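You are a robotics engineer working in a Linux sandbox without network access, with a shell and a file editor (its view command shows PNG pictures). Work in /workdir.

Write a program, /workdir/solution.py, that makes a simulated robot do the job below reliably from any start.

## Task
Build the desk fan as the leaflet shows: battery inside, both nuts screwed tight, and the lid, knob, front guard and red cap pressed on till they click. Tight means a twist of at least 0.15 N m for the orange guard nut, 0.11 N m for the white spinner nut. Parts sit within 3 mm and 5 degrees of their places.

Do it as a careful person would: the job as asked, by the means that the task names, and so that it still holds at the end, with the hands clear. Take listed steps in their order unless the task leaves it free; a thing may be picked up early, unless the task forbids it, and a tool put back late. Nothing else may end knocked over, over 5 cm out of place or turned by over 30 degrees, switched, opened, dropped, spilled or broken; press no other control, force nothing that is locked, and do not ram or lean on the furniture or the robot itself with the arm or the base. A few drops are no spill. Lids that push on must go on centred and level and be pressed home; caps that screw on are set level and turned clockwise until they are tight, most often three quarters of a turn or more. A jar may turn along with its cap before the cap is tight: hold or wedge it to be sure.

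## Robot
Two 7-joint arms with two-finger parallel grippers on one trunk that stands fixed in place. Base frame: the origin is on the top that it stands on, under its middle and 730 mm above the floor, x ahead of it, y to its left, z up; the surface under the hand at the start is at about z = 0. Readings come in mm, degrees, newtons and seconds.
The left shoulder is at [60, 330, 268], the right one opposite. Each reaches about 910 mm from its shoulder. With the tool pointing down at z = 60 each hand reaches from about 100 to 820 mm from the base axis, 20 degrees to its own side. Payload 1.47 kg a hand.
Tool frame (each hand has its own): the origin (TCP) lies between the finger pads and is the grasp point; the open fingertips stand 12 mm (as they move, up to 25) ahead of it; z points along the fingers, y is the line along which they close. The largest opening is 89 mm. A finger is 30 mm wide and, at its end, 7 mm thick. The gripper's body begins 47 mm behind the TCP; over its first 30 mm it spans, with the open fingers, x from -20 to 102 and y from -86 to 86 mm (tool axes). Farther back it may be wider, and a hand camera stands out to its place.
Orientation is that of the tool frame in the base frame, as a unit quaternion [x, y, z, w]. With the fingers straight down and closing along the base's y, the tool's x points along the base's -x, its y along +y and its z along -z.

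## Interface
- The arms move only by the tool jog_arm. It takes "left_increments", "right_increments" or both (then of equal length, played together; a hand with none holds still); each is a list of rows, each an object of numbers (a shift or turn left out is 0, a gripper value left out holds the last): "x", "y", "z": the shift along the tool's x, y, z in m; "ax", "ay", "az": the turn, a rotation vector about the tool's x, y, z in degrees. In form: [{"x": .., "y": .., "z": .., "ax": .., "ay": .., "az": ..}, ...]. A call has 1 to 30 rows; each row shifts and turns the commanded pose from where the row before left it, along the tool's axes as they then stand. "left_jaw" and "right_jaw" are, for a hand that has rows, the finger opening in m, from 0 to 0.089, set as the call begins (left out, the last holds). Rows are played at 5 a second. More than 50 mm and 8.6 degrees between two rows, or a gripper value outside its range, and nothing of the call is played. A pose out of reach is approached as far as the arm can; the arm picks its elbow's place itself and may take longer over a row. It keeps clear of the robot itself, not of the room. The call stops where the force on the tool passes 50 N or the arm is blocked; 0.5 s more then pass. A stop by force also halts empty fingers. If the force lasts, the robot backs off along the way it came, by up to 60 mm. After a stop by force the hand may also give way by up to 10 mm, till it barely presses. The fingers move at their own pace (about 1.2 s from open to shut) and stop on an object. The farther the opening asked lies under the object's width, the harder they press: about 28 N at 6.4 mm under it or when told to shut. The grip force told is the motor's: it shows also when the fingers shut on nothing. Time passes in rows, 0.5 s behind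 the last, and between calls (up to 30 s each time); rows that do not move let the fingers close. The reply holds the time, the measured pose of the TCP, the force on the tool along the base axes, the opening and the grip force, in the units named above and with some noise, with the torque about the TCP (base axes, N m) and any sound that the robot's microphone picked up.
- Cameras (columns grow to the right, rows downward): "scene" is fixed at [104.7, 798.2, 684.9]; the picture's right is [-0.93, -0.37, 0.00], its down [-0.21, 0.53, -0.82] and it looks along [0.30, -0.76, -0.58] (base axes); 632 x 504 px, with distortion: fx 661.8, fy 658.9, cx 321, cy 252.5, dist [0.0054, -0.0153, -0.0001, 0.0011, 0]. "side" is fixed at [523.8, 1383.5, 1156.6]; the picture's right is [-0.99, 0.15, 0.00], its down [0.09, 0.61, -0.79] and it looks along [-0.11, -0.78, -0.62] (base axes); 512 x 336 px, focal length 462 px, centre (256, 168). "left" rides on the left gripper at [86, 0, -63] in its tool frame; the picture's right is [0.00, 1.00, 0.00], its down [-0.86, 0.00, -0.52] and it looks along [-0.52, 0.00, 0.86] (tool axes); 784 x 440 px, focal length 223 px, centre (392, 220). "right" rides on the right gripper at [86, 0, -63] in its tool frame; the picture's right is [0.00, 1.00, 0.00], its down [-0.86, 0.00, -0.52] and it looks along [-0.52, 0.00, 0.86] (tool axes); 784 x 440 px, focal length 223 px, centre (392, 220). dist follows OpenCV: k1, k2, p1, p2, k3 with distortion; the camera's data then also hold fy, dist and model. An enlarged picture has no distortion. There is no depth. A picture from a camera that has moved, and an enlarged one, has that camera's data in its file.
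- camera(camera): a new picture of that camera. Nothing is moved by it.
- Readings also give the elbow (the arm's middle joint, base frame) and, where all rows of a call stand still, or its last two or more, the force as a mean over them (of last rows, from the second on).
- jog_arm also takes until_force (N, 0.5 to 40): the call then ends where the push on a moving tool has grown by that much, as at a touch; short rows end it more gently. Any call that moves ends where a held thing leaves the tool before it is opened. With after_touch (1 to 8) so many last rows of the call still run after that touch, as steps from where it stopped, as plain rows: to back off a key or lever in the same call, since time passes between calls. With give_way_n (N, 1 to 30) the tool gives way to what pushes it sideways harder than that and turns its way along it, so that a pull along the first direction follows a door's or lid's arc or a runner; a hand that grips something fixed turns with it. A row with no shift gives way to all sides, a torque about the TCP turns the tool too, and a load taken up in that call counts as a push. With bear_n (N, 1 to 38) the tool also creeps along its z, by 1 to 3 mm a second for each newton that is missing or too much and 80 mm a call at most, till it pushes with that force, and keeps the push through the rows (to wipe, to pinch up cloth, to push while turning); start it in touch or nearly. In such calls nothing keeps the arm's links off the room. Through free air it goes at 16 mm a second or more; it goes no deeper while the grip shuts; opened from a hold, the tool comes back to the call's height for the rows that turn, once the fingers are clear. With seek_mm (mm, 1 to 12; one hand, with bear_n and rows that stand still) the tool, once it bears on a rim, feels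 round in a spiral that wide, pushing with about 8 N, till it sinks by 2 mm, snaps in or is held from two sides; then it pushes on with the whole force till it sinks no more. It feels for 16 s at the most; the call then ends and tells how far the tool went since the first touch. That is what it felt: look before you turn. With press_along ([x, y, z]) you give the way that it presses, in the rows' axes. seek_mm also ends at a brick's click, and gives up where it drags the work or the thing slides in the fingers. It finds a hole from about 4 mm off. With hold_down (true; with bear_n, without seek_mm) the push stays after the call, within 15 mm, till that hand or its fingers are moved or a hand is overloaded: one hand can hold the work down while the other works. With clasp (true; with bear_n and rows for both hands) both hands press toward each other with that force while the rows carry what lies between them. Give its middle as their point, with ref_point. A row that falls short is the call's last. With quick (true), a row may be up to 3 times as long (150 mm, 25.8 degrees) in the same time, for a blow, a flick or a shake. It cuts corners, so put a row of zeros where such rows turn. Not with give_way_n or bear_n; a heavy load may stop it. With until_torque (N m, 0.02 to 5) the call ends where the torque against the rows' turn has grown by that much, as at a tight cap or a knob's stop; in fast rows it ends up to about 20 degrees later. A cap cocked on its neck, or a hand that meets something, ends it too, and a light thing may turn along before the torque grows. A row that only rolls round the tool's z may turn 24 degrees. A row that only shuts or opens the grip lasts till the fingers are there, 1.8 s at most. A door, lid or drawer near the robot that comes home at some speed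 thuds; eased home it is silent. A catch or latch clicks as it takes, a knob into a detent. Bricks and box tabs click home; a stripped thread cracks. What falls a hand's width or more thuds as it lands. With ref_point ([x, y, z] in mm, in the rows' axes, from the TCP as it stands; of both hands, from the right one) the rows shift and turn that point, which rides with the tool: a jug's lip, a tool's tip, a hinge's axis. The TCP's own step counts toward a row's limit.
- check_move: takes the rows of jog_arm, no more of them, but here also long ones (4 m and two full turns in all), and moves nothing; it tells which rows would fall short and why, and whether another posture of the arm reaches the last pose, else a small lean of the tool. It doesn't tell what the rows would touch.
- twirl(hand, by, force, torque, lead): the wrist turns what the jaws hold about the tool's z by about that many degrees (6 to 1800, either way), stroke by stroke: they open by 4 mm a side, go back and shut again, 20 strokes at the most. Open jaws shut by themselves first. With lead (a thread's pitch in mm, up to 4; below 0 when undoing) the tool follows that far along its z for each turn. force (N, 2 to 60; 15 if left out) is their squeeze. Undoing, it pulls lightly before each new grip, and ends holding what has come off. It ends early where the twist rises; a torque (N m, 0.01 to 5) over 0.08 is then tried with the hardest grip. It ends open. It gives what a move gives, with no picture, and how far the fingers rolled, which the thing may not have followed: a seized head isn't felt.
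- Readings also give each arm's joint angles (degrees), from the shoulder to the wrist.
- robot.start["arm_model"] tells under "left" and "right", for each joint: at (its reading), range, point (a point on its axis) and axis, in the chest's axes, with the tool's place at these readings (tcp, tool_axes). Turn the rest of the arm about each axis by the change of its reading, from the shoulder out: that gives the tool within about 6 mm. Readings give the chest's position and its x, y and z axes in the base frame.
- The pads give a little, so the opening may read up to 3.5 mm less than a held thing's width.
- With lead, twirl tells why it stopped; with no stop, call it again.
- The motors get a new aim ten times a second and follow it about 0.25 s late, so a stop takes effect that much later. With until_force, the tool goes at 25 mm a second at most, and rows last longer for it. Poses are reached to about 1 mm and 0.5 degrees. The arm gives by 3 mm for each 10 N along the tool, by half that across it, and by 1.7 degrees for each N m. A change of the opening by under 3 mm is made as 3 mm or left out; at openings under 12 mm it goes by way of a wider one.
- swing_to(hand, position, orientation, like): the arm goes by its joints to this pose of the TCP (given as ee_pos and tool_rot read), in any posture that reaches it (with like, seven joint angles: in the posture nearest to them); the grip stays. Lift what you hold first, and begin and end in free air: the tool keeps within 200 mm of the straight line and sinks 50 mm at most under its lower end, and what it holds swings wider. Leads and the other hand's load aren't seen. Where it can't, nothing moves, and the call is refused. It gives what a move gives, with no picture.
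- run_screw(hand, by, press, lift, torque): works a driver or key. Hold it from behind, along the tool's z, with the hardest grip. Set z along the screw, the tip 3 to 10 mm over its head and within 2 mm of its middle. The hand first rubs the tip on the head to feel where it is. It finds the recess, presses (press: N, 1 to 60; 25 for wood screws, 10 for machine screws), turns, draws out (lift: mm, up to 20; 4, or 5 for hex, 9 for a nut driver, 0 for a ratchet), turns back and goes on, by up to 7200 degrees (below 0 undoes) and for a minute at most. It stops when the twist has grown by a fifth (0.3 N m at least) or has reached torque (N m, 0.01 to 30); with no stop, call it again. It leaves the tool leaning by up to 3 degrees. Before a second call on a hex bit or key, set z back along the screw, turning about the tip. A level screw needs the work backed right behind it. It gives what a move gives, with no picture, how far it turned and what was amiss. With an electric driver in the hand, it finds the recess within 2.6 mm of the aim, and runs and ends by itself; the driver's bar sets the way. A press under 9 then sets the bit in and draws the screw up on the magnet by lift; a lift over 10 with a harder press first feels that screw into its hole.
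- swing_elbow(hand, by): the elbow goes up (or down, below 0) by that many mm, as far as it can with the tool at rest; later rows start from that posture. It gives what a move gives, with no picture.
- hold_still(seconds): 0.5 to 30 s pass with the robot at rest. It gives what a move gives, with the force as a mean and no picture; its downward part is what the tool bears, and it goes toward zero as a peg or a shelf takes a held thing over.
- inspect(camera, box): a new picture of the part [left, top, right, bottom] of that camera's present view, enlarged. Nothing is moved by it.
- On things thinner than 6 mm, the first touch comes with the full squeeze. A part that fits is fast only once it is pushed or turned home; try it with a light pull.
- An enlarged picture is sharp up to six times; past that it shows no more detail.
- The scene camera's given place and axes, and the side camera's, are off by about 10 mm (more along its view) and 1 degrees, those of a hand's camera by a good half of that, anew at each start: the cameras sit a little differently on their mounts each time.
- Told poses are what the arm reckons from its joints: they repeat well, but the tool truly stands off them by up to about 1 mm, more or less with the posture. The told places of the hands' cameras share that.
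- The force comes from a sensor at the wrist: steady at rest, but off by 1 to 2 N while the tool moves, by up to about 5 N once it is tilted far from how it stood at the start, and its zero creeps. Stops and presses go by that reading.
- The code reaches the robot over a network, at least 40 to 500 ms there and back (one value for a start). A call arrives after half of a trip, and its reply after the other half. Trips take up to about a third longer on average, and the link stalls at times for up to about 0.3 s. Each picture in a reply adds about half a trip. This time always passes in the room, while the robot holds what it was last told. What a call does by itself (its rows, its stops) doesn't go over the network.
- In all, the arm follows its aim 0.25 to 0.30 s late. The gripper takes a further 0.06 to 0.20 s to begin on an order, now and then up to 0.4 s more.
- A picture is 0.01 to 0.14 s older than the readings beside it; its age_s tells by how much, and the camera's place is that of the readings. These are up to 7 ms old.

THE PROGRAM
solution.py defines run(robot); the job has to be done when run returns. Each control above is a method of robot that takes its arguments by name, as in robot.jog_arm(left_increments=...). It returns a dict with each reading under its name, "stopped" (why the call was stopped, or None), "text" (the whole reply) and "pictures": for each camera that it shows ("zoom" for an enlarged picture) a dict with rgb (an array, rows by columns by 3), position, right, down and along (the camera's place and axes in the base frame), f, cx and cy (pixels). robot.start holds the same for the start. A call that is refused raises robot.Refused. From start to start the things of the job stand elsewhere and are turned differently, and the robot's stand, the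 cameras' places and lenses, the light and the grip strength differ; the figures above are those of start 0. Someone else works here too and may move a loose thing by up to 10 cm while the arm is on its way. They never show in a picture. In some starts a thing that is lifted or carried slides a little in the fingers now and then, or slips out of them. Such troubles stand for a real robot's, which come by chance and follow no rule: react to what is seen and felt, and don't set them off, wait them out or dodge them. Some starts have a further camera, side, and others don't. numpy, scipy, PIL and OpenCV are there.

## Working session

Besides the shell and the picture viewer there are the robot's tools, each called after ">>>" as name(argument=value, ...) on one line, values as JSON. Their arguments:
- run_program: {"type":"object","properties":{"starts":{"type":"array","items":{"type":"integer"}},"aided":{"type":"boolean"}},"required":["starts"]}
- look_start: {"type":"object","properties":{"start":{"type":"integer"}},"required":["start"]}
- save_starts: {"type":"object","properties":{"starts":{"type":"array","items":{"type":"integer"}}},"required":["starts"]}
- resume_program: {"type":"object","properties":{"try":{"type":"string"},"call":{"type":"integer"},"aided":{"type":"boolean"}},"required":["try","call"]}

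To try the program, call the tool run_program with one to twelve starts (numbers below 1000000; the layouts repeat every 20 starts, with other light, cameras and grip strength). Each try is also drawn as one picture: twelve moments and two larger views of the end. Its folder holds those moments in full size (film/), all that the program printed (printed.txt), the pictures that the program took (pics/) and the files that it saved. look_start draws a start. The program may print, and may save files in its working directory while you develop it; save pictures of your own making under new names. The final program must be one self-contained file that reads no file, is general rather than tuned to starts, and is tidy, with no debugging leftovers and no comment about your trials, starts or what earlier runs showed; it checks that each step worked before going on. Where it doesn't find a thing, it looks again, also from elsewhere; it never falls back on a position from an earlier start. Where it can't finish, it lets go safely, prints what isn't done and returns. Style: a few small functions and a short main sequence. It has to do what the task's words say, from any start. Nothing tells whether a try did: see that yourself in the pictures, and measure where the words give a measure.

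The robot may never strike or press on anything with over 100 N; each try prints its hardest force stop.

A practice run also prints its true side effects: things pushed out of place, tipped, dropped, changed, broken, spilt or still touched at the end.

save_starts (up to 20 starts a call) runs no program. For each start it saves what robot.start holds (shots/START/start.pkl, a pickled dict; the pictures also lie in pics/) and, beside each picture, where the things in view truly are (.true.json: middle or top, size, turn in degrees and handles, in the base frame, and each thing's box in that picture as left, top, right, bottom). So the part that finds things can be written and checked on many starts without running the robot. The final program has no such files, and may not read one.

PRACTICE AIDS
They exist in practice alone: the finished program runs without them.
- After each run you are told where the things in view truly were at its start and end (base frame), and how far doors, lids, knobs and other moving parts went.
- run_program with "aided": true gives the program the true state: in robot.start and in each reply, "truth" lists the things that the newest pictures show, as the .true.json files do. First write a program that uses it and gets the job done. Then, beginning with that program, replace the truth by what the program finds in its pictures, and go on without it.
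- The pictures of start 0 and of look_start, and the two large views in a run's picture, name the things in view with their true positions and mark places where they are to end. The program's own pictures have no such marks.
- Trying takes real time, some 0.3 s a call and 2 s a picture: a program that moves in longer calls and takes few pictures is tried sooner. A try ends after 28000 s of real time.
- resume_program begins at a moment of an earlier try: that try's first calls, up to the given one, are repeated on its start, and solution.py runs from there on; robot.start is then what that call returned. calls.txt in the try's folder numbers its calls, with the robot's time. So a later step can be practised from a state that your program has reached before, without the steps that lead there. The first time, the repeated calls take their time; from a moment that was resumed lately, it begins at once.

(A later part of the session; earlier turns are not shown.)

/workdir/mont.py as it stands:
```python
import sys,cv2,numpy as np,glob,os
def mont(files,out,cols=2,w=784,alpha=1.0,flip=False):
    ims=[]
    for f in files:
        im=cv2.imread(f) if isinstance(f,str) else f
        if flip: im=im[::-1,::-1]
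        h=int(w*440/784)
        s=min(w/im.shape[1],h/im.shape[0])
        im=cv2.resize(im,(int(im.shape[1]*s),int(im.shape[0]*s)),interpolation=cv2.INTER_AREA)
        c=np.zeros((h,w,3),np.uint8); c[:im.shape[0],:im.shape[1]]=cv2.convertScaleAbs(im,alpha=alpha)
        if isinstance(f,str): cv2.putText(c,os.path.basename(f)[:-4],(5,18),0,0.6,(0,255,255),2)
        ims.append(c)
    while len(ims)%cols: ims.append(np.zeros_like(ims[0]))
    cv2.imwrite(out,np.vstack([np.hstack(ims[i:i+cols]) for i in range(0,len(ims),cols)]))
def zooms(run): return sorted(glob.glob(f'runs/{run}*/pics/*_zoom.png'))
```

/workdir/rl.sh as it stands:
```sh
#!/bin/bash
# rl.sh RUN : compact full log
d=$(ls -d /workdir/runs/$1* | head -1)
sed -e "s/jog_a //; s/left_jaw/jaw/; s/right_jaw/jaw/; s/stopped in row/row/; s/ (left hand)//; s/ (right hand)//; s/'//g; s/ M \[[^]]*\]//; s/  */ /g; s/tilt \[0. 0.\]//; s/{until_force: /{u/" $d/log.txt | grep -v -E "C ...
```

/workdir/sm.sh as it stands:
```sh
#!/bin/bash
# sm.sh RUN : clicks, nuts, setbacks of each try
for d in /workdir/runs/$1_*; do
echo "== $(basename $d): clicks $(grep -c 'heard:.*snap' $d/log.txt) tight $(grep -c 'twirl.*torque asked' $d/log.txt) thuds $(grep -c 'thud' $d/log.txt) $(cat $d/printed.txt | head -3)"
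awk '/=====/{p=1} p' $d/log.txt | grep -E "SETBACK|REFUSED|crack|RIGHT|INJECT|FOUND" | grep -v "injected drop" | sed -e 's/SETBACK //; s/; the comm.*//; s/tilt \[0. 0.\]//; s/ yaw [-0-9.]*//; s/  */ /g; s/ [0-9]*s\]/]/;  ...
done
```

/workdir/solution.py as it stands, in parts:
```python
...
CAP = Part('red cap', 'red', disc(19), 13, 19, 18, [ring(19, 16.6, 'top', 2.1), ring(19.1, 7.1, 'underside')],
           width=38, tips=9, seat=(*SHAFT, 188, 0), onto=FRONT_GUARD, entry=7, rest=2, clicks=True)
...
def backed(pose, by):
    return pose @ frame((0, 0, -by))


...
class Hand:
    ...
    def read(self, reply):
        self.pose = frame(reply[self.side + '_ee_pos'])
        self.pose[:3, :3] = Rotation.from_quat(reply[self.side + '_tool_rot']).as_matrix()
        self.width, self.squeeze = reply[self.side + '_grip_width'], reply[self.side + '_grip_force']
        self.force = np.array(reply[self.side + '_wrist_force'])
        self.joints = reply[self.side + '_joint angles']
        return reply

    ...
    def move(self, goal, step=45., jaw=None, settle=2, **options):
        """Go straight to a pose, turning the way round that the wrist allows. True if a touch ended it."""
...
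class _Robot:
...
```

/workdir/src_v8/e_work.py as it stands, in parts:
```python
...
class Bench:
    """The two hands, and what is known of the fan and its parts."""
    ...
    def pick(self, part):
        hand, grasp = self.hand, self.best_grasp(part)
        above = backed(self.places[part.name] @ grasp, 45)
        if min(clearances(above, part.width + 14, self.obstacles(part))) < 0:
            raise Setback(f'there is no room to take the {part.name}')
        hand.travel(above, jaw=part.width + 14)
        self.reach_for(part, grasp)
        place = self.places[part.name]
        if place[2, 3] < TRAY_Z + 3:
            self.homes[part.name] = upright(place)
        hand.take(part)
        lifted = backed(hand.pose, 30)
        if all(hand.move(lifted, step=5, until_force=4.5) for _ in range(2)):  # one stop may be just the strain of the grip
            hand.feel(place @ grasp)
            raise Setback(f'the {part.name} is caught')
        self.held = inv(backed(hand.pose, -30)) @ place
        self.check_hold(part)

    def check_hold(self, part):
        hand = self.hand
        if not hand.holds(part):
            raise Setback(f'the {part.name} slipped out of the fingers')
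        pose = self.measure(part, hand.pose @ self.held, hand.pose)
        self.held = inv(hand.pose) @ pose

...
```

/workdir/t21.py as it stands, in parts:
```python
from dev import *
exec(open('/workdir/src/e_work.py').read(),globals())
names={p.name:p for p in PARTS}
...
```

```bash
cd /workdir && ./sm.sh 040 | grep -v FOUND; echo; ./rl.sh 040_start93 372 392 170; echo; ./rl.sh 039_start67 114 121 170
```

```text
== 040_start104: clicks 4 tight 2 thuds 0 
== 040_start89: clicks 4 tight 2 thuds 0 
== 040_start90: clicks 4 tight 2 thuds 0 
== 040_start91: clicks 4 tight 2 thuds 0 
== 040_start92: clicks 4 tight 2 thuds 0 
[102] the lid is not where it was expected
== 040_start93: clicks 3 tight 2 thuds 2 Not done: red cap, because the red cap was not found.
[386] stopped in row 11 (right hand): the held thing left the tool
== 040_start94: clicks 4 tight 2 thuds 0 
== 040_start95: clicks 4 tight 2 thuds 0 
== 040_start96: clicks 4 tight 2 thuds 0 
== 040_start97: clicks 4 tight 2 thuds 0 
== 040_start98: clicks 4 tight 2 thuds 2 
[ 79] the fingers met something beside the battery
[123] stopped in row 7 (left hand): the held thing left the tool
[143] stopped in row 14 (left hand): the held thing left the tool
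[252] the battery is not where it was expected
[303] RIGHTED battery 2
[527] stopped in row 5 (left hand): the held thing left the tool
== 040_start99: clicks 4 tight 2 thuds 0 
[437] the red cap is not where it was expected

[372 1081s] r {jaw: 0.052} -> [265.5, -409.8, 270.5] y165.4 t0.2 j [-54, 151, -2] el [-141, -284, 483] w 51.7 0.0 F [0.7, -0.4, -0.6] 
[373 1084s] r {jaw: 0.052} -> [264.8, -410.8, 81.8] y164.9 t0.3 j [-40, 177, -1] el [-84, -296, 527] w 51.7 0.1 F [0.6, -0.6, -0.2] 
[374 1084s] fit red cap [ 264.49 -409.49 4. ] yaw 0.0  q 1.00 moved [ 0.46 -0.05 0. ]
[375 1087s] r {u6} -> [264.5, -409.9, 54.2] y164.9 t0.3 j [-32, 178, -1] el [-49, -306, 544] w 51.7 0.0 F [0.5, -0.5, 0.0] 
[376 1089s] r {u6} -> [265.4, -409.5, 54.2] y164.9 t0.2 j [-32, 178, -1] el [-47, -308, 545] w 51.7 0.3 F [0.5, -0.6, 0.1] 
[377 1090s] r {u6} -> [263.7, -409.4, 54.1] y164.9 t0.2 j [-32, 178, -1] el [-48, -307, 544] w 51.7 0.1 F [0.7, -0.4, 0.0] 
[378 1092s] r {u6} -> [264.1, -409.1, 54.2] y164.9 t0.3 j [-32, 179, -1] el [-50, -306, 544] w 51.7 0.0 F [0.6, -0.5, -0.2] 
[379 1094s] r {u6} -> [264.8, -409.8, 54.0] y165.4 t0.5 j [-32, 179, -2] el [-50, -307, 544] w 51.7 0.2 F [0.5, -0.5, -0.2] 
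[380 1097s] r {u4.5} -> [264.5, -409.3, 37.2] y164.9 t0.2 j [-26, 179, -1] el [-20, -316, 554] w 51.7 0.1 F [0.7, -0.4, -0.1] 
[381 1097s] fit red cap [ 264.37 -409.43 4. ] yaw 0.0  q 1.00 moved [-0.12 0.07 0. ]
[382 1100s] r {jaw: 0.029} -> [264.5, -409.2, 37.2] y164.9 t0.2 j [-26, 179, -1] el [-20, -315, 554] w 37.2 17.0 F [0.7, -0.4, 0.1] 
[383 1103s] r {u4.5} -> [264.5, -409.4, 67.0] y164.9 t0.2 j [-36, 178, -1] el [-66, -302, 537] w 37.2 16.8 F [0.7, -0.5, -0.6] 
[384 1103s] held red cap [ 264.52 -409.33 34. ] yaw 0.0 tilt [-0. -0.] q 1.00 moved [0.03 0.11 0. ]
[385 1106s] r -> [265.3, -410.1, 270.4] y164.9 t0.2 j [-54, 151, -1] el [-140, -284, 484] w 37.2 17.7 F [0.6, -0.5, -0.5] 
[386 1109s] r -> [400.7, -99.3, 270.8] y-150.3 t0.4 j [-14, 123, -1] el [35, -312, 564] w 29.9 0.0 F [0.5, -0.4, -0.2] row 11: the held thing left the tool [heard: thud]
[386 1109s] setback row 11: the held thing left the tool; the commanded pose is now the measured one
[386 1109s] SETBACK row 11: the held thing left the tool; the commanded pose is now the measured one
[387 1110s] swing r {hand: right, by: 250} -> [400.6, -99.2, 270.8] y-150.3 t0.4 j [-14, 123, -1] el [35, -312, 564] w 29.9 0.0 F [0.7, -0.6, -0.2] [right hand out of rea
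[388 1113s] r {jaw: 0.046} -> [400.6, -99.2, 270.8] y-150.3 t0.4 j [-14, 123, -1] el [35, -312, 564] w 46.1 0.0 F [0.6, -0.5, -0.3] [heard: thud]
[389 1113s] fit red cap [ 264.37 -409.43 4. ] yaw 0.0  q 0.00 moved [0. 0. 0.]
[389 1113s] posture red cap 2 [ 264.37 -409.43 4. ] yaw 0.0  q 0.00
[389 1113s] posture red cap 0 [ 264.37 -409.43 4. ] yaw 0.0  q 0.00
[389 1113s] posture red cap 1 [ 259.57 -408.75 9.77] yaw 111.1  q 0.04
[389 1113s] fit red cap 2 [ 264.37 -409.43 4. ] yaw 0.0  q 0.00 moved [0. 0. 0.]
[390 1120s] r -> [332.5, -99.2, 288.6] y-0.1 t0.5 j [-24, 130, -142] el [-1, -363, 557] w 46.1 0.0 F [0.8, -0.5, -0.3] 
[392 1123s] r -> [333.2, -299.4, 288.4] y0.1 t0.4 j [-42, 142, -165] el [-83, -402, 519] w 46.1 0.0 F [0.8, -0.4, -0.4] 

[114 255s] l {u4.5} -> [331.5, 117.1, 32.7] y88.9 t15.5 j [-3, 159, -92] el [107, 312, 561] w 84.2 0.0 F [0.2, 0.0, 0.2] 
[115 255s] fit battery [331.65 112.24 4. ] yaw -1.2  q 1.00 moved [0.46 0.34 0. ]
[116 259s] l {jaw: 0.061} -> [331.7, 117.1, 32.8] y88.9 t15.5 j [-3, 159, -92] el [107, 312, 561] w 69.8 22.8 F [-3.0, 2.9, 7.6] 
[117 260s] l {u4.5} -> [331.7, 117.2, 32.8] y88.9 t15.5 j [-3, 159, -92] el [107, 312, 561] w 69.8 22.3 F [-2.9, 2.6, 6.1] row 1: TOUCH 
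[118 261s] l {u4.5} -> [331.5, 117.1, 32.8] y88.8 t15.4 j [-3, 160, -92] el [107, 312, 561] w 69.8 22.3 F [0.2, -0.1, -0.4] row 1: TOUCH 
[119 263s] l {u4.5} -> [331.8, 117.1, 32.8] y89.0 t15.4 j [-3, 159, -91] el [107, 312, 561] w 69.8 21.8 F [0.3, 0.4, 0.3] row 2: TOUCH 
[119 263s] setback the battery is caught
[119 263s] SETBACK the battery is caught
[120 264s] swing l {hand: left, by: 250} -> [331.7, 117.1, 32.8] y88.9 t15.4 j [-3, 159, -91] el [107, 312, 561] w 69.8 22.7 F [0.4, 0.1, 0.1] [left hand out of reach, ap
[121 267s] l {jaw: 0.0798} -> [331.7, 117.0, 32.8] y89.0 t14.9 j [-2, 159, -90] el [106, 310, 561] w 79.2 0.1 F [0.2, -0.1, -0.1] 
```

```bash
cd /workdir && python3 - <<'E'
p='src/e_work.py'
s=open(p).read()
old='''        lifted = backed(hand.pose, 30)
        if all(hand.move(lifted, step=5, until_force=4.5) for _ in range(2)):  # one stop may be just the strain of the grip
'''
new='''        hand.move(backed(hand.pose, 4))  # the strain of the grip lets off
        if hand.move(backed(hand.pose, 26), step=5, until_force=4.5):
'''
assert old in s
open(p,'w').write(s.replace(old,new))
E
./build.sh e_work.py runs/040_start93/state_386.pkl
cat >> solution.py <<'E'
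def run(robot):
    b = Bench(_Robot(robot))
    b.check_hold(CAP)
    print(open('log.txt').read())
E
```

```text
1080 ../solution.py
```

>>> resume_program(try="040_start93", call=385)

```text
start 93: the program ran to its end; ended at 1108 s after 2 calls; force stops 0; side effects: fan badge is still touched; picture: runs/041_start93/film.png
truly, at the start (base frame, mm): desk fan base middle [334.0, -100.0, 85.0], turned -90.0 degrees; green battery pack middle [439.0, 35.0, 14.0], turned 0.0 degrees; white rear guard middle [418.0, 182.0, 24.0], turned -90.0 degrees; blue fan blade middle [290.0, 61.0, 15.0], turned -120.0 degrees; grey battery lid middle [274.0, -252.0, 14.0], turned -90.0 degrees; yellow speed knob middle [264.0, -340.0, 13.0], turned -90.0 degrees; orange guard nut middle [374.0, -235.0, 11.0], turned -90.0 degrees; white spinner nut middle [449.0, -235.0, 15.0], turned -90.0 degrees; blue rimmed front guard middle [416.0, -382.0, 33.0], turned -90.0 degrees; red centre cap middle [264.0, -410.0, 13.0], turned -90.0 degrees; black parts tray middle [364.0, -100.0, 4.0], turned -90.0 degrees; fan leaflet middle [631.0, 210.0, 133.0], turned -90.0 degrees
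truly, at the end (base frame, mm): desk fan base middle [334.0, -100.0, 85.0], turned -90.0 degrees; green battery pack middle [273.0, -77.0, 23.0], turned -90.0 degrees; white rear guard middle [401.0, -100.0, 129.0], turned -120.0 degrees; blue fan blade middle [410.0, -92.0, 143.0], turned 52.0 degrees; grey battery lid middle [273.0, -77.0, 43.0], turned -90.0 degrees; yellow speed knob middle [273.0, -151.0, 47.0], turned 0.0 degrees; orange guard nut middle [402.0, -100.0, 119.0], turned 44.0 degrees; white spinner nut middle [402.0, -100.0, 164.0], turned 14.0 degrees; blue rimmed front guard middle [401.0, -100.0, 171.0], turned -45.0 degrees; red centre cap middle [265.0, -411.0, 246.0], turned -90.0 degrees; black parts tray middle [364.0, -100.0, 4.0], turned -90.0 degrees; fan leaflet middle [631.0, 210.0, 133.0], turned -90.0 degrees
[388     0s]    held red cap  [ 265.39 -410.16  237.1 ] yaw 0.1 tilt [-0.17  0.09] q 0.93 moved [0.02 0.06 0.  ]
```

```bash
cd /workdir && python3 - <<'E'
p='src/e_work.py'
s=open(p).read()
old='''        hand.move(backed(hand.pose, 4))  # the strain of the grip lets off
        if hand.move(backed(hand.pose, 26), step=5, until_force=4.5):
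'''
new='''        lifted = backed(hand.pose, 30)
        hand.move(backed(hand.pose, 4))  # the strain of the grip lets off
        if hand.move(lifted, step=5, until_force=4.5):
'''
assert old in s
open(p,'w').write(s.replace(old,new))
E
./build.sh e_work.py nodebug; rm -rf src_v9; cp -r src src_v9; cp solution.py solution_final2.py; diff solution_final1.py solution.py; grep -n -i -E "debug|pickle|truth|open\(|_STATE" solution.py
```

```text
967 ../solution.py
77a78,83
> def cover(shape, z, radii):
>     """Samples all over a plan."""
>     samples = np.concatenate([ring(r, z, n=120) for r in radii])
>     return samples[shape(*samples[:, 0, :2].T)]
> 
> 
164c170,171
<              sure=.7, bulk=[ring(70, 18), ring(45, 20)], width=28, tips=15.5, seat=(*SHAFT, 128, -90), onto=GUARD_NUT, entry=34)
---
>              bulk=[cover(vanes, 20, range(30, 71, 8))],
>              sure=.7, width=28, tips=15.5, seat=(*SHAFT, 128, -90), onto=GUARD_NUT, entry=34)
361,362c368,369
< def clearance(pose, opening, points):
<     """How far the points stay from a hand that comes to a pose along its z."""
---
> def clearances(pose, opening, things):
>     """How far each thing, given by points, stays from a hand that comes to a pose along its z."""
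367c374
<     x, y, z = apply(inv(pose), points).T[:, :, None]
---
>     x, y, z = apply(inv(pose), np.concatenate(things)).T[:, :, None]
369c376,377
<     return (norm(np.maximum(outside, 0), axis=0) + np.minimum(outside.max(0), 0)).min()
---
>     gaps = (norm(np.maximum(outside, 0), axis=0) + np.minimum(outside.max(0), 0)).min(1)
>     return np.minimum.reduceat(gaps, np.cumsum([0, *map(len, things[:-1])]))
480a489,495
>     def release(self, part):
>         """Open as far as the part needs, and on if the fingers still press on something."""
>         if self.width < part.width + part.slack:
>             self.grip(part.width + part.slack)
>         if self.squeeze > 3:
>             self.grip(self.width + 10)
> 
595c610
<         self.hand, self.held = self.hands[1], None
---
>         self.hand, self.held, self.blocked = self.hands[1], None, []
663,664c678,679
<     def measure(self, part, guess, holder=None):
<         """A part's pose in a new picture."""
---
>     def measure(self, part, guess, holder=None, least=.65):
>         """A part's pose in a new picture, in which at least so much of its edges has to match."""
667c682
<         if matched < .65:
---
>         if matched < least:
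725,726c740,741
<         return np.concatenate([apply(self.base, SURROUNDINGS), *(ring(65, 200, at=hand.shoulder)[:, 0] for hand in self.hands),
<                                *(apply(pose, np.concatenate([*part.edges, *part.bulk])[:, 0]) for part, pose in things)])
---
>         return [apply(self.base, SURROUNDINGS), *(ring(65, 200, at=hand.shoulder)[:, 0] for hand in self.hands),
>                 *(apply(pose, np.concatenate([*part.edges, *part.bulk])[:, 0]) for part, pose in things)]
729,730c744,748
<         room = clearance(pose, part.width + 14, obstacles)
<         return 3 * min(room, 3) + min(room, 15) + min(room, 40) / 10 - self.hand.strain(pose)
---
>         """High for a pose with room round the hand, that is easy for the arm and has not been found blocked."""
>         rooms = clearances(pose, part.width + 14, obstacles)
>         failures = sum(np.allclose(pose[:3], blocked[:3], atol=[.1, .1, .1, 8]) for blocked in self.blocked)
>         return (3 * np.minimum(rooms - 3, 0).sum() + min(*rooms, 15) + min(*rooms, 40) / 10
>                 - self.hand.strain(pose) - 20 * failures)
748a767
>             self.blocked.append(place @ grasp)
750c769
<         if norm((self.measure(part, place) - place)[:3, 3]) > 3:
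---
>         if norm((self.measure(part, place, least=.5) - place)[:3, 3]) > 3:  # the fingers now shade it
756c775
<         if clearance(above, part.width + 14, self.obstacles(part)) < 0:
---
>         if min(clearances(above, part.width + 14, self.obstacles(part))) < 0:
764c783,785
<         if hand.move(backed(hand.pose, 30), step=5, until_force=4.5):
---
>         lifted = backed(hand.pose, 30)
>         hand.move(backed(hand.pose, 4))  # the strain of the grip lets off
>         if hand.move(lifted, step=5, until_force=4.5):
779c800
<         hand.grip(max(hand.width, part.width + part.slack))
---
>         hand.release(part)
782c803
<             hand.move(backed(hand.pose, 20), jaw=part.width + 14)
---
>             hand.move(backed(hand.pose, 20), jaw=max(hand.width, part.width + 14))
797c818
<         room = lambda pose: clearance(pose @ grasp, BATTERY.width + 14, obstacles)
---
>         room = lambda pose: min(clearances(pose @ grasp, BATTERY.width + 14, obstacles))
801c822
<             self.homes[BATTERY.name] = max(spots, key=lambda pose: min(room(pose), 10, clearance(pose @ inv(self.held), 84, obstacles)))
---
>             self.homes[BATTERY.name] = max(spots, key=lambda pose: min(room(pose), 10, *clearances(pose @ inv(self.held), 84, obstacles)))
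```

>>> run_program(starts=[100,101,102,103,105,106,107,108,109,111,113,124])

```text
start 100: the program ran to its end; ended at 1228 s after 469 calls; force stops 0; side effects: none; picture: runs/042_start100/film.png
truly, at the start (base frame, mm): desk fan base middle [334.0, -50.0, 85.0], turned -90.0 degrees; green battery pack middle [439.0, 85.0, 14.0], turned 0.0 degrees; white rear guard middle [418.0, 232.0, 24.0], turned -90.0 degrees; blue fan blade middle [290.0, 111.0, 15.0], turned -120.0 degrees; grey battery lid middle [274.0, -202.0, 14.0], turned -90.0 degrees; yellow speed knob middle [264.0, -290.0, 13.0], turned -90.0 degrees; orange guard nut middle [374.0, -185.0, 11.0], turned -90.0 degrees; white spinner nut middle [449.0, -185.0, 15.0], turned -90.0 degrees; blue rimmed front guard middle [416.0, -332.0, 33.0], turned -90.0 degrees; red centre cap middle [264.0, -360.0, 13.0], turned -90.0 degrees; black parts tray middle [364.0, -50.0, 4.0], turned -90.0 degrees; fan leaflet middle [632.0, 278.0, 133.0], turned -89.0 degrees
truly, at the end (base frame, mm): desk fan base middle [335.0, -50.0, 85.0], turned -90.0 degrees; green battery pack middle [274.0, -28.0, 23.0], turned -90.0 degrees; white rear guard middle [403.0, -49.0, 129.0], turned -117.0 degrees; blue fan blade middle [394.0, -44.0, 143.0], turned 152.0 degrees; grey battery lid middle [274.0, -28.0, 43.0], turned -90.0 degrees; yellow speed knob middle [274.0, -102.0, 47.0], turned -62.0 degrees; orange guard nut middle [403.0, -49.0, 119.0], turned -8.0 degrees; white spinner nut middle [403.0, -49.0, 164.0], turned -134.0 degrees; blue rimmed front guard middle [403.0, -49.0, 171.0], turned -45.0 degrees; red centre cap middle [403.0, -49.0, 201.0], turned -45.0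 degrees; fan leaflet middle [632.0, 278.0, 133.0], turned -89.0 degrees

start 101: the program ran to its end; ended at 1207 s after 441 calls; force stops 0; side effects: none; picture: runs/042_start101/film.png
truly, at the start (base frame, mm): desk fan base middle [331.0, -102.0, 85.0], turned -90.0 degrees; green battery pack middle [437.0, 33.0, 14.0], turned 0.0 degrees; white rear guard middle [415.0, 180.0, 24.0], turned -90.0 degrees; blue fan blade middle [287.0, 58.0, 15.0], turned -120.0 degrees; grey battery lid middle [272.0, -254.0, 14.0], turned -90.0 degrees; yellow speed knob middle [262.0, -342.0, 13.0], turned -90.0 degrees; orange guard nut middle [372.0, -237.0, 11.0], turned -90.0 degrees; white spinner nut middle [447.0, -237.0, 15.0], turned -90.0 degrees; blue rimmed front guard middle [414.0, -384.0, 33.0], turned -90.0 degrees; red centre cap middle [262.0, -412.0, 13.0], turned -90.0 degrees; fan leaflet middle [628.0, 214.0, 133.0], turned -89.0 degrees; black parts tray middle [362.0, -102.0, 4.0], turned -90.0 degrees
truly, at the end (base frame, mm): desk fan base middle [334.0, -103.0, 85.0], turned -91.0 degrees; green battery pack middle [272.0, -80.0, 23.0], turned -91.0 degrees; white rear guard middle [401.0, -104.0, 129.0], turned -124.0 degrees; blue fan blade middle [392.0, -97.0, 143.0], turned 143.0 degrees; grey battery lid middle [272.0, -81.0, 43.0], turned -91.0 degrees; yellow speed knob middle [271.0, -155.0, 47.0], turned -6.0 degrees; orange guard nut middle [401.0, -105.0, 119.0], turned 54.0 degrees; white spinner nut middle [401.0, -105.0, 164.0], turned 13.0 degrees; blue rimmed front guard middle [401.0, -104.0, 171.0], turned -42.0 degrees; red centre cap middle [401.0, -104.0, 201.0], turned -54.0 degrees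; fan leaflet middle [628.0, 214.0, 133.0], turned -89.0 degrees; black parts tray middle [362.0, -102.0, 4.0], turned -90.0 degrees

start 102: the program ran to its end; ended at 1195 s after 436 calls; force stops 0; side effects: none; picture: runs/042_start102/film.png
truly, at the start (base frame, mm): desk fan base middle [332.0, -52.0, 85.0], turned -90.0 degrees; green battery pack middle [437.0, 84.0, 14.0], turned 0.0 degrees; white rear guard middle [416.0, 231.0, 24.0], turned -90.0 degrees; blue fan blade middle [288.0, 109.0, 15.0], turned -120.0 degrees; grey battery lid middle [273.0, -204.0, 14.0], turned -90.0 degrees; yellow speed knob middle [263.0, -292.0, 13.0], turned -90.0 degrees; orange guard nut middle [373.0, -186.0, 11.0], turned -90.0 degrees; white spinner nut middle [448.0, -186.0, 15.0], turned -90.0 degrees; blue rimmed front guard middle [415.0, -333.0, 33.0], turned -90.0 degrees; red centre cap middle [263.0, -362.0, 13.0], turned -90.0 degrees; black parts tray middle [362.0, -51.0, 4.0], turned -90.0 degrees; fan leaflet middle [635.0, 275.0, 133.0], turned -89.0 degrees
truly, at the end (base frame, mm): desk fan base middle [333.0, -50.0, 85.0], turned -90.0 degrees; green battery pack middle [272.0, -28.0, 23.0], turned -89.0 degrees; white rear guard middle [402.0, -50.0, 129.0], turned -118.0 degrees; blue fan blade middle [389.0, -49.0, 143.0], turned 177.0 degrees; grey battery lid middle [272.0, -29.0, 43.0], turned -90.0 degrees; yellow speed knob middle [272.0, -103.0, 47.0], turned -60.0 degrees; orange guard nut middle [401.0, -50.0, 119.0], turned -15.0 degrees; white spinner nut middle [401.0, -50.0, 164.0], turned -31.0 degrees; blue rimmed front guard middle [402.0, -50.0, 171.0], turned -44.0 degrees; red centre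 cap middle [402.0, -50.0, 201.0], turned -43.0 degrees; fan leaflet middle [635.0, 275.0, 133.0], turned -89.0 degrees

start 103: the program ran to its end; ended at 1297 s after 463 calls; force stops 0; side effects: none; picture: runs/042_start103/film.png
truly, at the start (base frame, mm): desk fan base middle [337.0, -8.0, 85.0], turned -90.0 degrees; green battery pack middle [442.0, 128.0, 14.0], turned 0.0 degrees; white rear guard middle [421.0, 275.0, 24.0], turned -90.0 degrees; blue fan blade middle [293.0, 153.0, 15.0], turned -120.0 degrees; grey battery lid middle [278.0, -160.0, 14.0], turned -90.0 degrees; yellow speed knob middle [268.0, -248.0, 13.0], turned -90.0 degrees; orange guard nut middle [378.0, -143.0, 11.0], turned -90.0 degrees; white spinner nut middle [473.0, -139.0, 15.0], turned -60.0 degrees; blue rimmed front guard middle [420.0, -289.0, 33.0], turned -90.0 degrees; red centre cap middle [269.0, -318.0, 13.0], turned -90.0 degrees; black parts tray middle [368.0, -8.0, 4.0], turned -90.0 degrees; fan leaflet middle [631.0, 310.0, 133.0], turned -90.0 degrees
truly, at the end (base frame, mm): desk fan base middle [338.0, -7.0, 85.0], turned -90.0 degrees; green battery pack middle [277.0, 15.0, 23.0], turned -89.0 degrees; white rear guard middle [405.0, -7.0, 129.0], turned -118.0 degrees; blue fan blade middle [397.0, 0.0, 143.0], turned 151.0 degrees; grey battery lid middle [276.0, 15.0, 43.0], turned -90.0 degrees; yellow speed knob middle [277.0, -59.0, 47.0], turned -16.0 degrees; orange guard nut middle [405.0, -6.0, 119.0], turned 30.0 degrees; white spinner nut middle [405.0, -6.0, 164.0], turned -70.0 degrees; blue rimmed front guard middle [405.0, -7.0, 171.0], turned -61.0 degrees; red centre cap middle [405.0, -7.0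, 201.0], turned -45.0 degrees; fan leaflet middle [631.0, 310.0, 133.0], turned -90.0 degrees

start 105: the program ran to its end; ended at 1113 s after 416 calls; force stops 0; side effects: none; picture: runs/042_start105/film.png
truly, at the start (base frame, mm): desk fan base middle [285.0, -70.0, 85.0], turned -91.0 degrees; green battery pack middle [392.0, 64.0, 14.0], turned -1.0 degrees; white rear guard middle [373.0, 212.0, 24.0], turned -91.0 degrees; blue fan blade middle [243.0, 92.0, 15.0], turned -121.0 degrees; grey battery lid middle [224.0, -221.0, 14.0], turned -91.0 degrees; yellow speed knob middle [213.0, -309.0, 13.0], turned -91.0 degrees; orange guard nut middle [324.0, -205.0, 11.0], turned -91.0 degrees; white spinner nut middle [399.0, -206.0, 15.0], turned -91.0 degrees; blue rimmed front guard middle [365.0, -352.0, 33.0], turned -91.0 degrees; red centre cap middle [213.0, -379.0, 13.0], turned -91.0 degrees; black parts tray middle [316.0, -70.0, 4.0], turned -91.0 degrees; fan leaflet middle [581.0, 260.0, 133.0], turned -90.0 degrees
truly, at the end (base frame, mm): desk fan base middle [288.0, -69.0, 85.0], turned -91.0 degrees; green battery pack middle [228.0, -46.0, 23.0], turned -91.0 degrees; white rear guard middle [356.0, -70.0, 129.0], turned -120.0 degrees; blue fan blade middle [345.0, -71.0, 143.0], turned -173.0 degrees; grey battery lid middle [227.0, -46.0, 43.0], turned -91.0 degrees; yellow speed knob middle [226.0, -120.0, 47.0], turned -2.0 degrees; orange guard nut middle [356.0, -70.0, 119.0], turned 29.0 degrees; white spinner nut middle [356.0, -70.0, 164.0], turned -6.0 degrees; blue rimmed front guard middle [356.0, -70.0, 171.0], turned -46.0 degrees; red centre cap middle [356.0, -70.0, 201.0], turned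 -46.0 degrees; fan leaflet middle [581.0, 260.0, 133.0], turned -90.0 degrees

start 106: the program ran to its end; ended at 1237 s after 417 calls; force stops 0; side effects: none; picture: runs/042_start106/film.png
truly, at the start (base frame, mm): desk fan base middle [334.0, -50.0, 85.0], turned -90.0 degrees; green battery pack middle [439.0, 85.0, 14.0], turned 0.0 degrees; white rear guard middle [418.0, 232.0, 24.0], turned -90.0 degrees; blue fan blade middle [290.0, 111.0, 15.0], turned -120.0 degrees; grey battery lid middle [274.0, -202.0, 14.0], turned -90.0 degrees; yellow speed knob middle [264.0, -290.0, 13.0], turned -90.0 degrees; orange guard nut middle [374.0, -185.0, 11.0], turned -90.0 degrees; white spinner nut middle [449.0, -185.0, 15.0], turned -90.0 degrees; blue rimmed front guard middle [416.0, -332.0, 33.0], turned -90.0 degrees; red centre cap middle [264.0, -360.0, 13.0], turned -90.0 degrees; black parts tray middle [364.0, -50.0, 4.0], turned -90.0 degrees; fan leaflet middle [633.0, 198.0, 133.0], turned -91.0 degrees
truly, at the end (base frame, mm): desk fan base middle [334.0, -49.0, 85.0], turned -90.0 degrees; green battery pack middle [273.0, -27.0, 23.0], turned -90.0 degrees; white rear guard middle [402.0, -48.0, 129.0], turned -119.0 degrees; blue fan blade middle [393.0, -42.0, 143.0], turned 150.0 degrees; grey battery lid middle [273.0, -27.0, 43.0], turned -90.0 degrees; yellow speed knob middle [273.0, -101.0, 47.0], turned -60.0 degrees; orange guard nut middle [402.0, -49.0, 119.0], turned 27.0 degrees; white spinner nut middle [402.0, -49.0, 164.0], turned -30.0 degrees; blue rimmed front guard middle [402.0, -48.0, 171.0], turned -60.0 degrees; red centre cap middle [402.0, -48.0, 201.0], turned -46.0 degrees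; fan leaflet middle [633.0, 198.0, 133.0], turned -91.0 degrees

start 107: the program ran to its end; ended at 1104 s after 424 calls; force stops 0; side effects: none; picture: runs/042_start107/film.png
truly, at the start (base frame, mm): desk fan base middle [284.0, 0.0, 85.0], turned -90.0 degrees; green battery pack middle [389.0, 135.0, 14.0], turned 0.0 degrees; white rear guard middle [368.0, 282.0, 24.0], turned -90.0 degrees; blue fan blade middle [240.0, 161.0, 15.0], turned -120.0 degrees; grey battery lid middle [224.0, -152.0, 14.0], turned -90.0 degrees; yellow speed knob middle [214.0, -240.0, 13.0], turned -90.0 degrees; orange guard nut middle [324.0, -135.0, 11.0], turned -90.0 degrees; white spinner nut middle [399.0, -135.0, 15.0], turned -90.0 degrees; blue rimmed front guard middle [366.0, -282.0, 33.0], turned -90.0 degrees; red centre cap middle [214.0, -310.0, 13.0], turned -90.0 degrees; black parts tray middle [314.0, 0.0, 4.0], turned -90.0 degrees; fan leaflet middle [581.0, 305.0, 133.0], turned -91.0 degrees
truly, at the end (base frame, mm): desk fan base middle [285.0, 0.0, 85.0], turned -90.0 degrees; green battery pack middle [224.0, 22.0, 23.0], turned -90.0 degrees; white rear guard middle [352.0, -1.0, 129.0], turned -121.0 degrees; blue fan blade middle [344.0, 6.0, 143.0], turned 150.0 degrees; grey battery lid middle [224.0, 23.0, 43.0], turned -90.0 degrees; yellow speed knob middle [223.0, -51.0, 47.0], turned -46.0 degrees; orange guard nut middle [352.0, 0.0, 119.0], turned 80.0 degrees; white spinner nut middle [352.0, 0.0, 164.0], turned 16.0 degrees; blue rimmed front guard middle [352.0, -1.0, 171.0], turned -61.0 degrees; red centre cap middle [352.0, -1.0, 201.0], turned -45.0 degrees; fan leaflet middle [581.0,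 305.0, 133.0], turned -91.0 degrees

start 108: the program ran to its end; ended at 1242 s after 433 calls; force stops 0; side effects: none; picture: runs/042_start108/film.png
truly, at the start (base frame, mm): desk fan base middle [284.0, -100.0, 85.0], turned -90.0 degrees; green battery pack middle [389.0, 35.0, 14.0], turned 0.0 degrees; white rear guard middle [368.0, 182.0, 24.0], turned -90.0 degrees; blue fan blade middle [240.0, 61.0, 15.0], turned -120.0 degrees; grey battery lid middle [224.0, -252.0, 14.0], turned -90.0 degrees; yellow speed knob middle [214.0, -340.0, 13.0], turned -90.0 degrees; orange guard nut middle [324.0, -235.0, 11.0], turned -90.0 degrees; white spinner nut middle [399.0, -235.0, 15.0], turned -90.0 degrees; blue rimmed front guard middle [366.0, -382.0, 33.0], turned -90.0 degrees; red centre cap middle [229.0, -429.0, 13.0], turned 1.0 degrees; fan leaflet middle [583.0, 220.0, 133.0], turned -91.0 degrees; black parts tray middle [314.0, -100.0, 4.0], turned -90.0 degrees
truly, at the end (base frame, mm): desk fan base middle [285.0, -99.0, 85.0], turned -90.0 degrees; green battery pack middle [224.0, -76.0, 23.0], turned -91.0 degrees; white rear guard middle [353.0, -99.0, 129.0], turned -106.0 degrees; blue fan blade middle [343.0, -94.0, 143.0], turned 153.0 degrees; grey battery lid middle [224.0, -77.0, 43.0], turned -90.0 degrees; yellow speed knob middle [223.0, -151.0, 47.0], turned -28.0 degrees; orange guard nut middle [353.0, -99.0, 119.0], turned 43.0 degrees; white spinner nut middle [353.0, -99.0, 164.0], turned -30.0 degrees; blue rimmed front guard middle [353.0, -99.0, 171.0], turned -30.0 degrees; red centre cap middle [353.0, -99.0, 201.0], turned 16.0 degrees; fan leaflet middle [583.0, 220.0, 133.0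], turned -91.0 degrees; black parts tray middle [315.0, -99.0, 4.0], turned -90.0 degrees

start 109: the program ran to its end; ended at 1130 s after 420 calls; force stops 0; side effects: none; picture: runs/042_start109/film.png
truly, at the start (base frame, mm): desk fan base middle [284.0, 0.0, 85.0], turned -90.0 degrees; green battery pack middle [389.0, 135.0, 14.0], turned 0.0 degrees; white rear guard middle [368.0, 282.0, 24.0], turned -90.0 degrees; blue fan blade middle [240.0, 161.0, 15.0], turned -120.0 degrees; grey battery lid middle [224.0, -152.0, 14.0], turned -90.0 degrees; yellow speed knob middle [214.0, -240.0, 13.0], turned -90.0 degrees; orange guard nut middle [324.0, -135.0, 11.0], turned -90.0 degrees; white spinner nut middle [399.0, -135.0, 15.0], turned -90.0 degrees; blue rimmed front guard middle [366.0, -282.0, 33.0], turned -90.0 degrees; red centre cap middle [214.0, -310.0, 13.0], turned -90.0 degrees; fan leaflet middle [583.0, 340.0, 133.0], turned -90.0 degrees; black parts tray middle [314.0, 0.0, 4.0], turned -90.0 degrees
truly, at the end (base frame, mm): desk fan base middle [285.0, 1.0, 85.0], turned -90.0 degrees; green battery pack middle [223.0, 23.0, 23.0], turned -90.0 degrees; white rear guard middle [351.0, 1.0, 129.0], turned -122.0 degrees; blue fan blade middle [360.0, 8.0, 143.0], turned 49.0 degrees; grey battery lid middle [223.0, 23.0, 43.0], turned -90.0 degrees; yellow speed knob middle [223.0, -51.0, 47.0], turned -45.0 degrees; orange guard nut middle [352.0, 1.0, 119.0], turned 81.0 degrees; white spinner nut middle [352.0, 1.0, 164.0], turned 59.0 degrees; blue rimmed front guard middle [351.0, 1.0, 171.0], turned -61.0 degrees; red centre cap middle [351.0, 1.0, 201.0], turned -59.0 degrees; fan leaflet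 middle [583.0, 340.0, 133.0], turned -90.0 degrees

start 111: the program ran to its end; ended at 1528 s after 546 calls; force stops 0; side effects: none; picture: runs/042_start111/film.png
truly, at the start (base frame, mm): desk fan base middle [334.0, -100.0, 85.0], turned -90.0 degrees; green battery pack middle [439.0, 35.0, 14.0], turned 0.0 degrees; white rear guard middle [418.0, 182.0, 24.0], turned -90.0 degrees; blue fan blade middle [290.0, 61.0, 15.0], turned -120.0 degrees; grey battery lid middle [274.0, -252.0, 14.0], turned -90.0 degrees; yellow speed knob middle [264.0, -340.0, 13.0], turned -90.0 degrees; orange guard nut middle [374.0, -235.0, 11.0], turned -90.0 degrees; white spinner nut middle [449.0, -235.0, 15.0], turned -90.0 degrees; blue rimmed front guard middle [416.0, -382.0, 33.0], turned -90.0 degrees; red centre cap middle [264.0, -410.0, 13.0], turned -90.0 degrees; black parts tray middle [364.0, -100.0, 4.0], turned -90.0 degrees; fan leaflet middle [631.0, 210.0, 133.0], turned -90.0 degrees
truly, at the end (base frame, mm): desk fan base middle [336.0, -102.0, 85.0], turned -91.0 degrees; green battery pack middle [275.0, -79.0, 23.0], turned -91.0 degrees; white rear guard middle [403.0, -103.0, 129.0], turned -124.0 degrees; blue fan blade middle [394.0, -96.0, 143.0], turned 145.0 degrees; grey battery lid middle [275.0, -79.0, 43.0], turned -91.0 degrees; yellow speed knob middle [273.0, -153.0, 47.0], turned -1.0 degrees; orange guard nut middle [403.0, -103.0, 119.0], turned 40.0 degrees; white spinner nut middle [403.0, -103.0, 164.0], turned 13.0 degrees; blue rimmed front guard middle [417.0, -382.0, 33.0], turned -87.0 degrees; red centre cap middle [264.0, -410.0, 13.0], turned -90.0 degrees; fan leaflet middle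 [631.0, 210.0, 133.0], turned -90.0 degrees; black parts tray middle [364.0, -100.0, 4.0], turned -90.0 degrees
Not done: front guard, red cap, because the front guard could not be fitted.

start 113: the program ran to its end; ended at 1320 s after 441 calls; force stops 0; side effects: none; picture: runs/042_start113/film.png
truly, at the start (base frame, mm): desk fan base middle [334.0, -100.0, 85.0], turned -90.0 degrees; green battery pack middle [439.0, 35.0, 14.0], turned 0.0 degrees; white rear guard middle [418.0, 182.0, 24.0], turned -90.0 degrees; blue fan blade middle [290.0, 61.0, 15.0], turned -120.0 degrees; grey battery lid middle [274.0, -252.0, 14.0], turned -90.0 degrees; yellow speed knob middle [264.0, -340.0, 13.0], turned -90.0 degrees; orange guard nut middle [374.0, -235.0, 11.0], turned -90.0 degrees; white spinner nut middle [449.0, -235.0, 15.0], turned -90.0 degrees; blue rimmed front guard middle [416.0, -382.0, 33.0], turned -90.0 degrees; red centre cap middle [264.0, -410.0, 13.0], turned -90.0 degrees; fan leaflet middle [631.0, 210.0, 133.0], turned -90.0 degrees; black parts tray middle [364.0, -100.0, 4.0], turned -90.0 degrees
truly, at the end (base frame, mm): desk fan base middle [339.0, -98.0, 85.0], turned -90.0 degrees; green battery pack middle [278.0, -75.0, 23.0], turned -90.0 degrees; white rear guard middle [406.0, -99.0, 129.0], turned -121.0 degrees; blue fan blade middle [397.0, -93.0, 143.0], turned 153.0 degrees; grey battery lid middle [277.0, -76.0, 43.0], turned -90.0 degrees; yellow speed knob middle [277.0, -150.0, 47.0], turned 5.0 degrees; orange guard nut middle [406.0, -99.0, 119.0], turned 2.0 degrees; white spinner nut middle [406.0, -99.0, 164.0], turned -6.0 degrees; blue rimmed front guard middle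 [406.0, -99.0, 171.0], turned -45.0 degrees; red centre cap middle [406.0, -99.0, 201.0], turned -61.0 degrees; fan leaflet middle [631.0, 210.0, 133.0], turned -90.0 degrees; black parts tray middle [365.0, -99.0, 4.0], turned -90.0 degrees

start 124: the program ran to its end; ended at 1138 s after 432 calls; force stops 0; side effects: none; picture: runs/042_start124/film.png
truly, at the start (base frame, mm): desk fan base middle [282.0, -2.0, 85.0], turned -90.0 degrees; green battery pack middle [438.0, 94.0, 14.0], turned 84.0 degrees; white rear guard middle [367.0, 280.0, 24.0], turned -90.0 degrees; blue fan blade middle [239.0, 158.0, 15.0], turned -120.0 degrees; grey battery lid middle [223.0, -154.0, 14.0], turned -90.0 degrees; yellow speed knob middle [213.0, -242.0, 13.0], turned -90.0 degrees; orange guard nut middle [323.0, -137.0, 11.0], turned -90.0 degrees; white spinner nut middle [398.0, -137.0, 15.0], turned -90.0 degrees; blue rimmed front guard middle [365.0, -284.0, 33.0], turned -90.0 degrees; red centre cap middle [213.0, -312.0, 13.0], turned -90.0 degrees; black parts tray middle [313.0, -2.0, 4.0], turned -90.0 degrees; fan leaflet middle [576.0, 365.0, 133.0], turned -90.0 degrees; mailer leaflet middle [563.0, -80.0, 783.0], turned -90.0 degrees
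truly, at the end (base frame, mm): desk fan base middle [283.0, -2.0, 85.0], turned -90.0 degrees; green battery pack middle [221.0, 20.0, 23.0], turned 90.0 degrees; white rear guard middle [349.0, -3.0, 129.0], turned -122.0 degrees; blue fan blade middle [341.0, 4.0, 143.0], turned 147.0 degrees; grey battery lid middle [221.0, 20.0, 43.0], turned -90.0 degrees; yellow speed knob middle [221.0, -54.0, 47.0], turned -40.0 degrees; orange guard nut middle [350.0, -3.0, 119.0], turned 27.0 degrees; white spinner nut middle [350.0, -3.0, 164.0], turned 60.0 degrees; blue rimmed front guard middle [349.0, -3.0, 171.0], turned -60.0 degrees; red centre cap middle [349.0, -3.0, 201.0], turned -46.0 degrees; fan leaflet middle [576.0, 365.0, 133.0], turned -90.0 degrees
```

```bash
cd /workdir && python3 - <<'E'
from mont import *
z=zooms('042_start111')
calls=[l.split() for l in open('runs/042_start111/calls.txt')]
ins=[c for c in calls if c[-1]=='inspect']
sw=[int(c[0]) for c in calls if c[-1]=='swing_elbow']; print('swing',sw,'twirl',[c[0] for c in calls if c[-1]=='twirl'])
print(' '.join(c[0]+c[-1][0] for c in calls if sw[-7]-32<int(c[0])<sw[-6]+3))
sel=[f for f,c in zip(z,ins) if sw[-7]-25<int(c[0])<sw[-6]]
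print([(f[-12:-9],c[0]) for f,c in zip(z,ins) if f in sel])
mont(sel[:12],'m.png',cols=3,w=480)
E
```

```text
swing [351, 380, 408, 436, 460, 488, 514] twirl ['250', '251', '252', '330', '331', '332']
320i 321j 322i 323j 324j 325j 326j 327j 328j 329i 330t 331t 332t 333j 334i 335j 336j 337j 338i 339j 340j 341i 342j 343j 344j 345i 346j 347j 348i 349i 350i 351s 352j 353j 354j 355j 356j 357j 358i 359i 360j 361j 362j 363i 364j 365j 366j 367j 368j 369j 370i 371j 372j 373j 374i 375j 376j 377i 378i 379i 380s 381j 382j
[('377', '329'), ('384', '334'), ('388', '338'), ('391', '341'), ('395', '345'), ('399', '348'), ('400', '349'), ('401', '350'), ('409', '358'), ('410', '359'), ('414', '363'), ('421', '370'), ('426', '374'), ('429', '377'), ('430', '378'), ('431', '379')]
```

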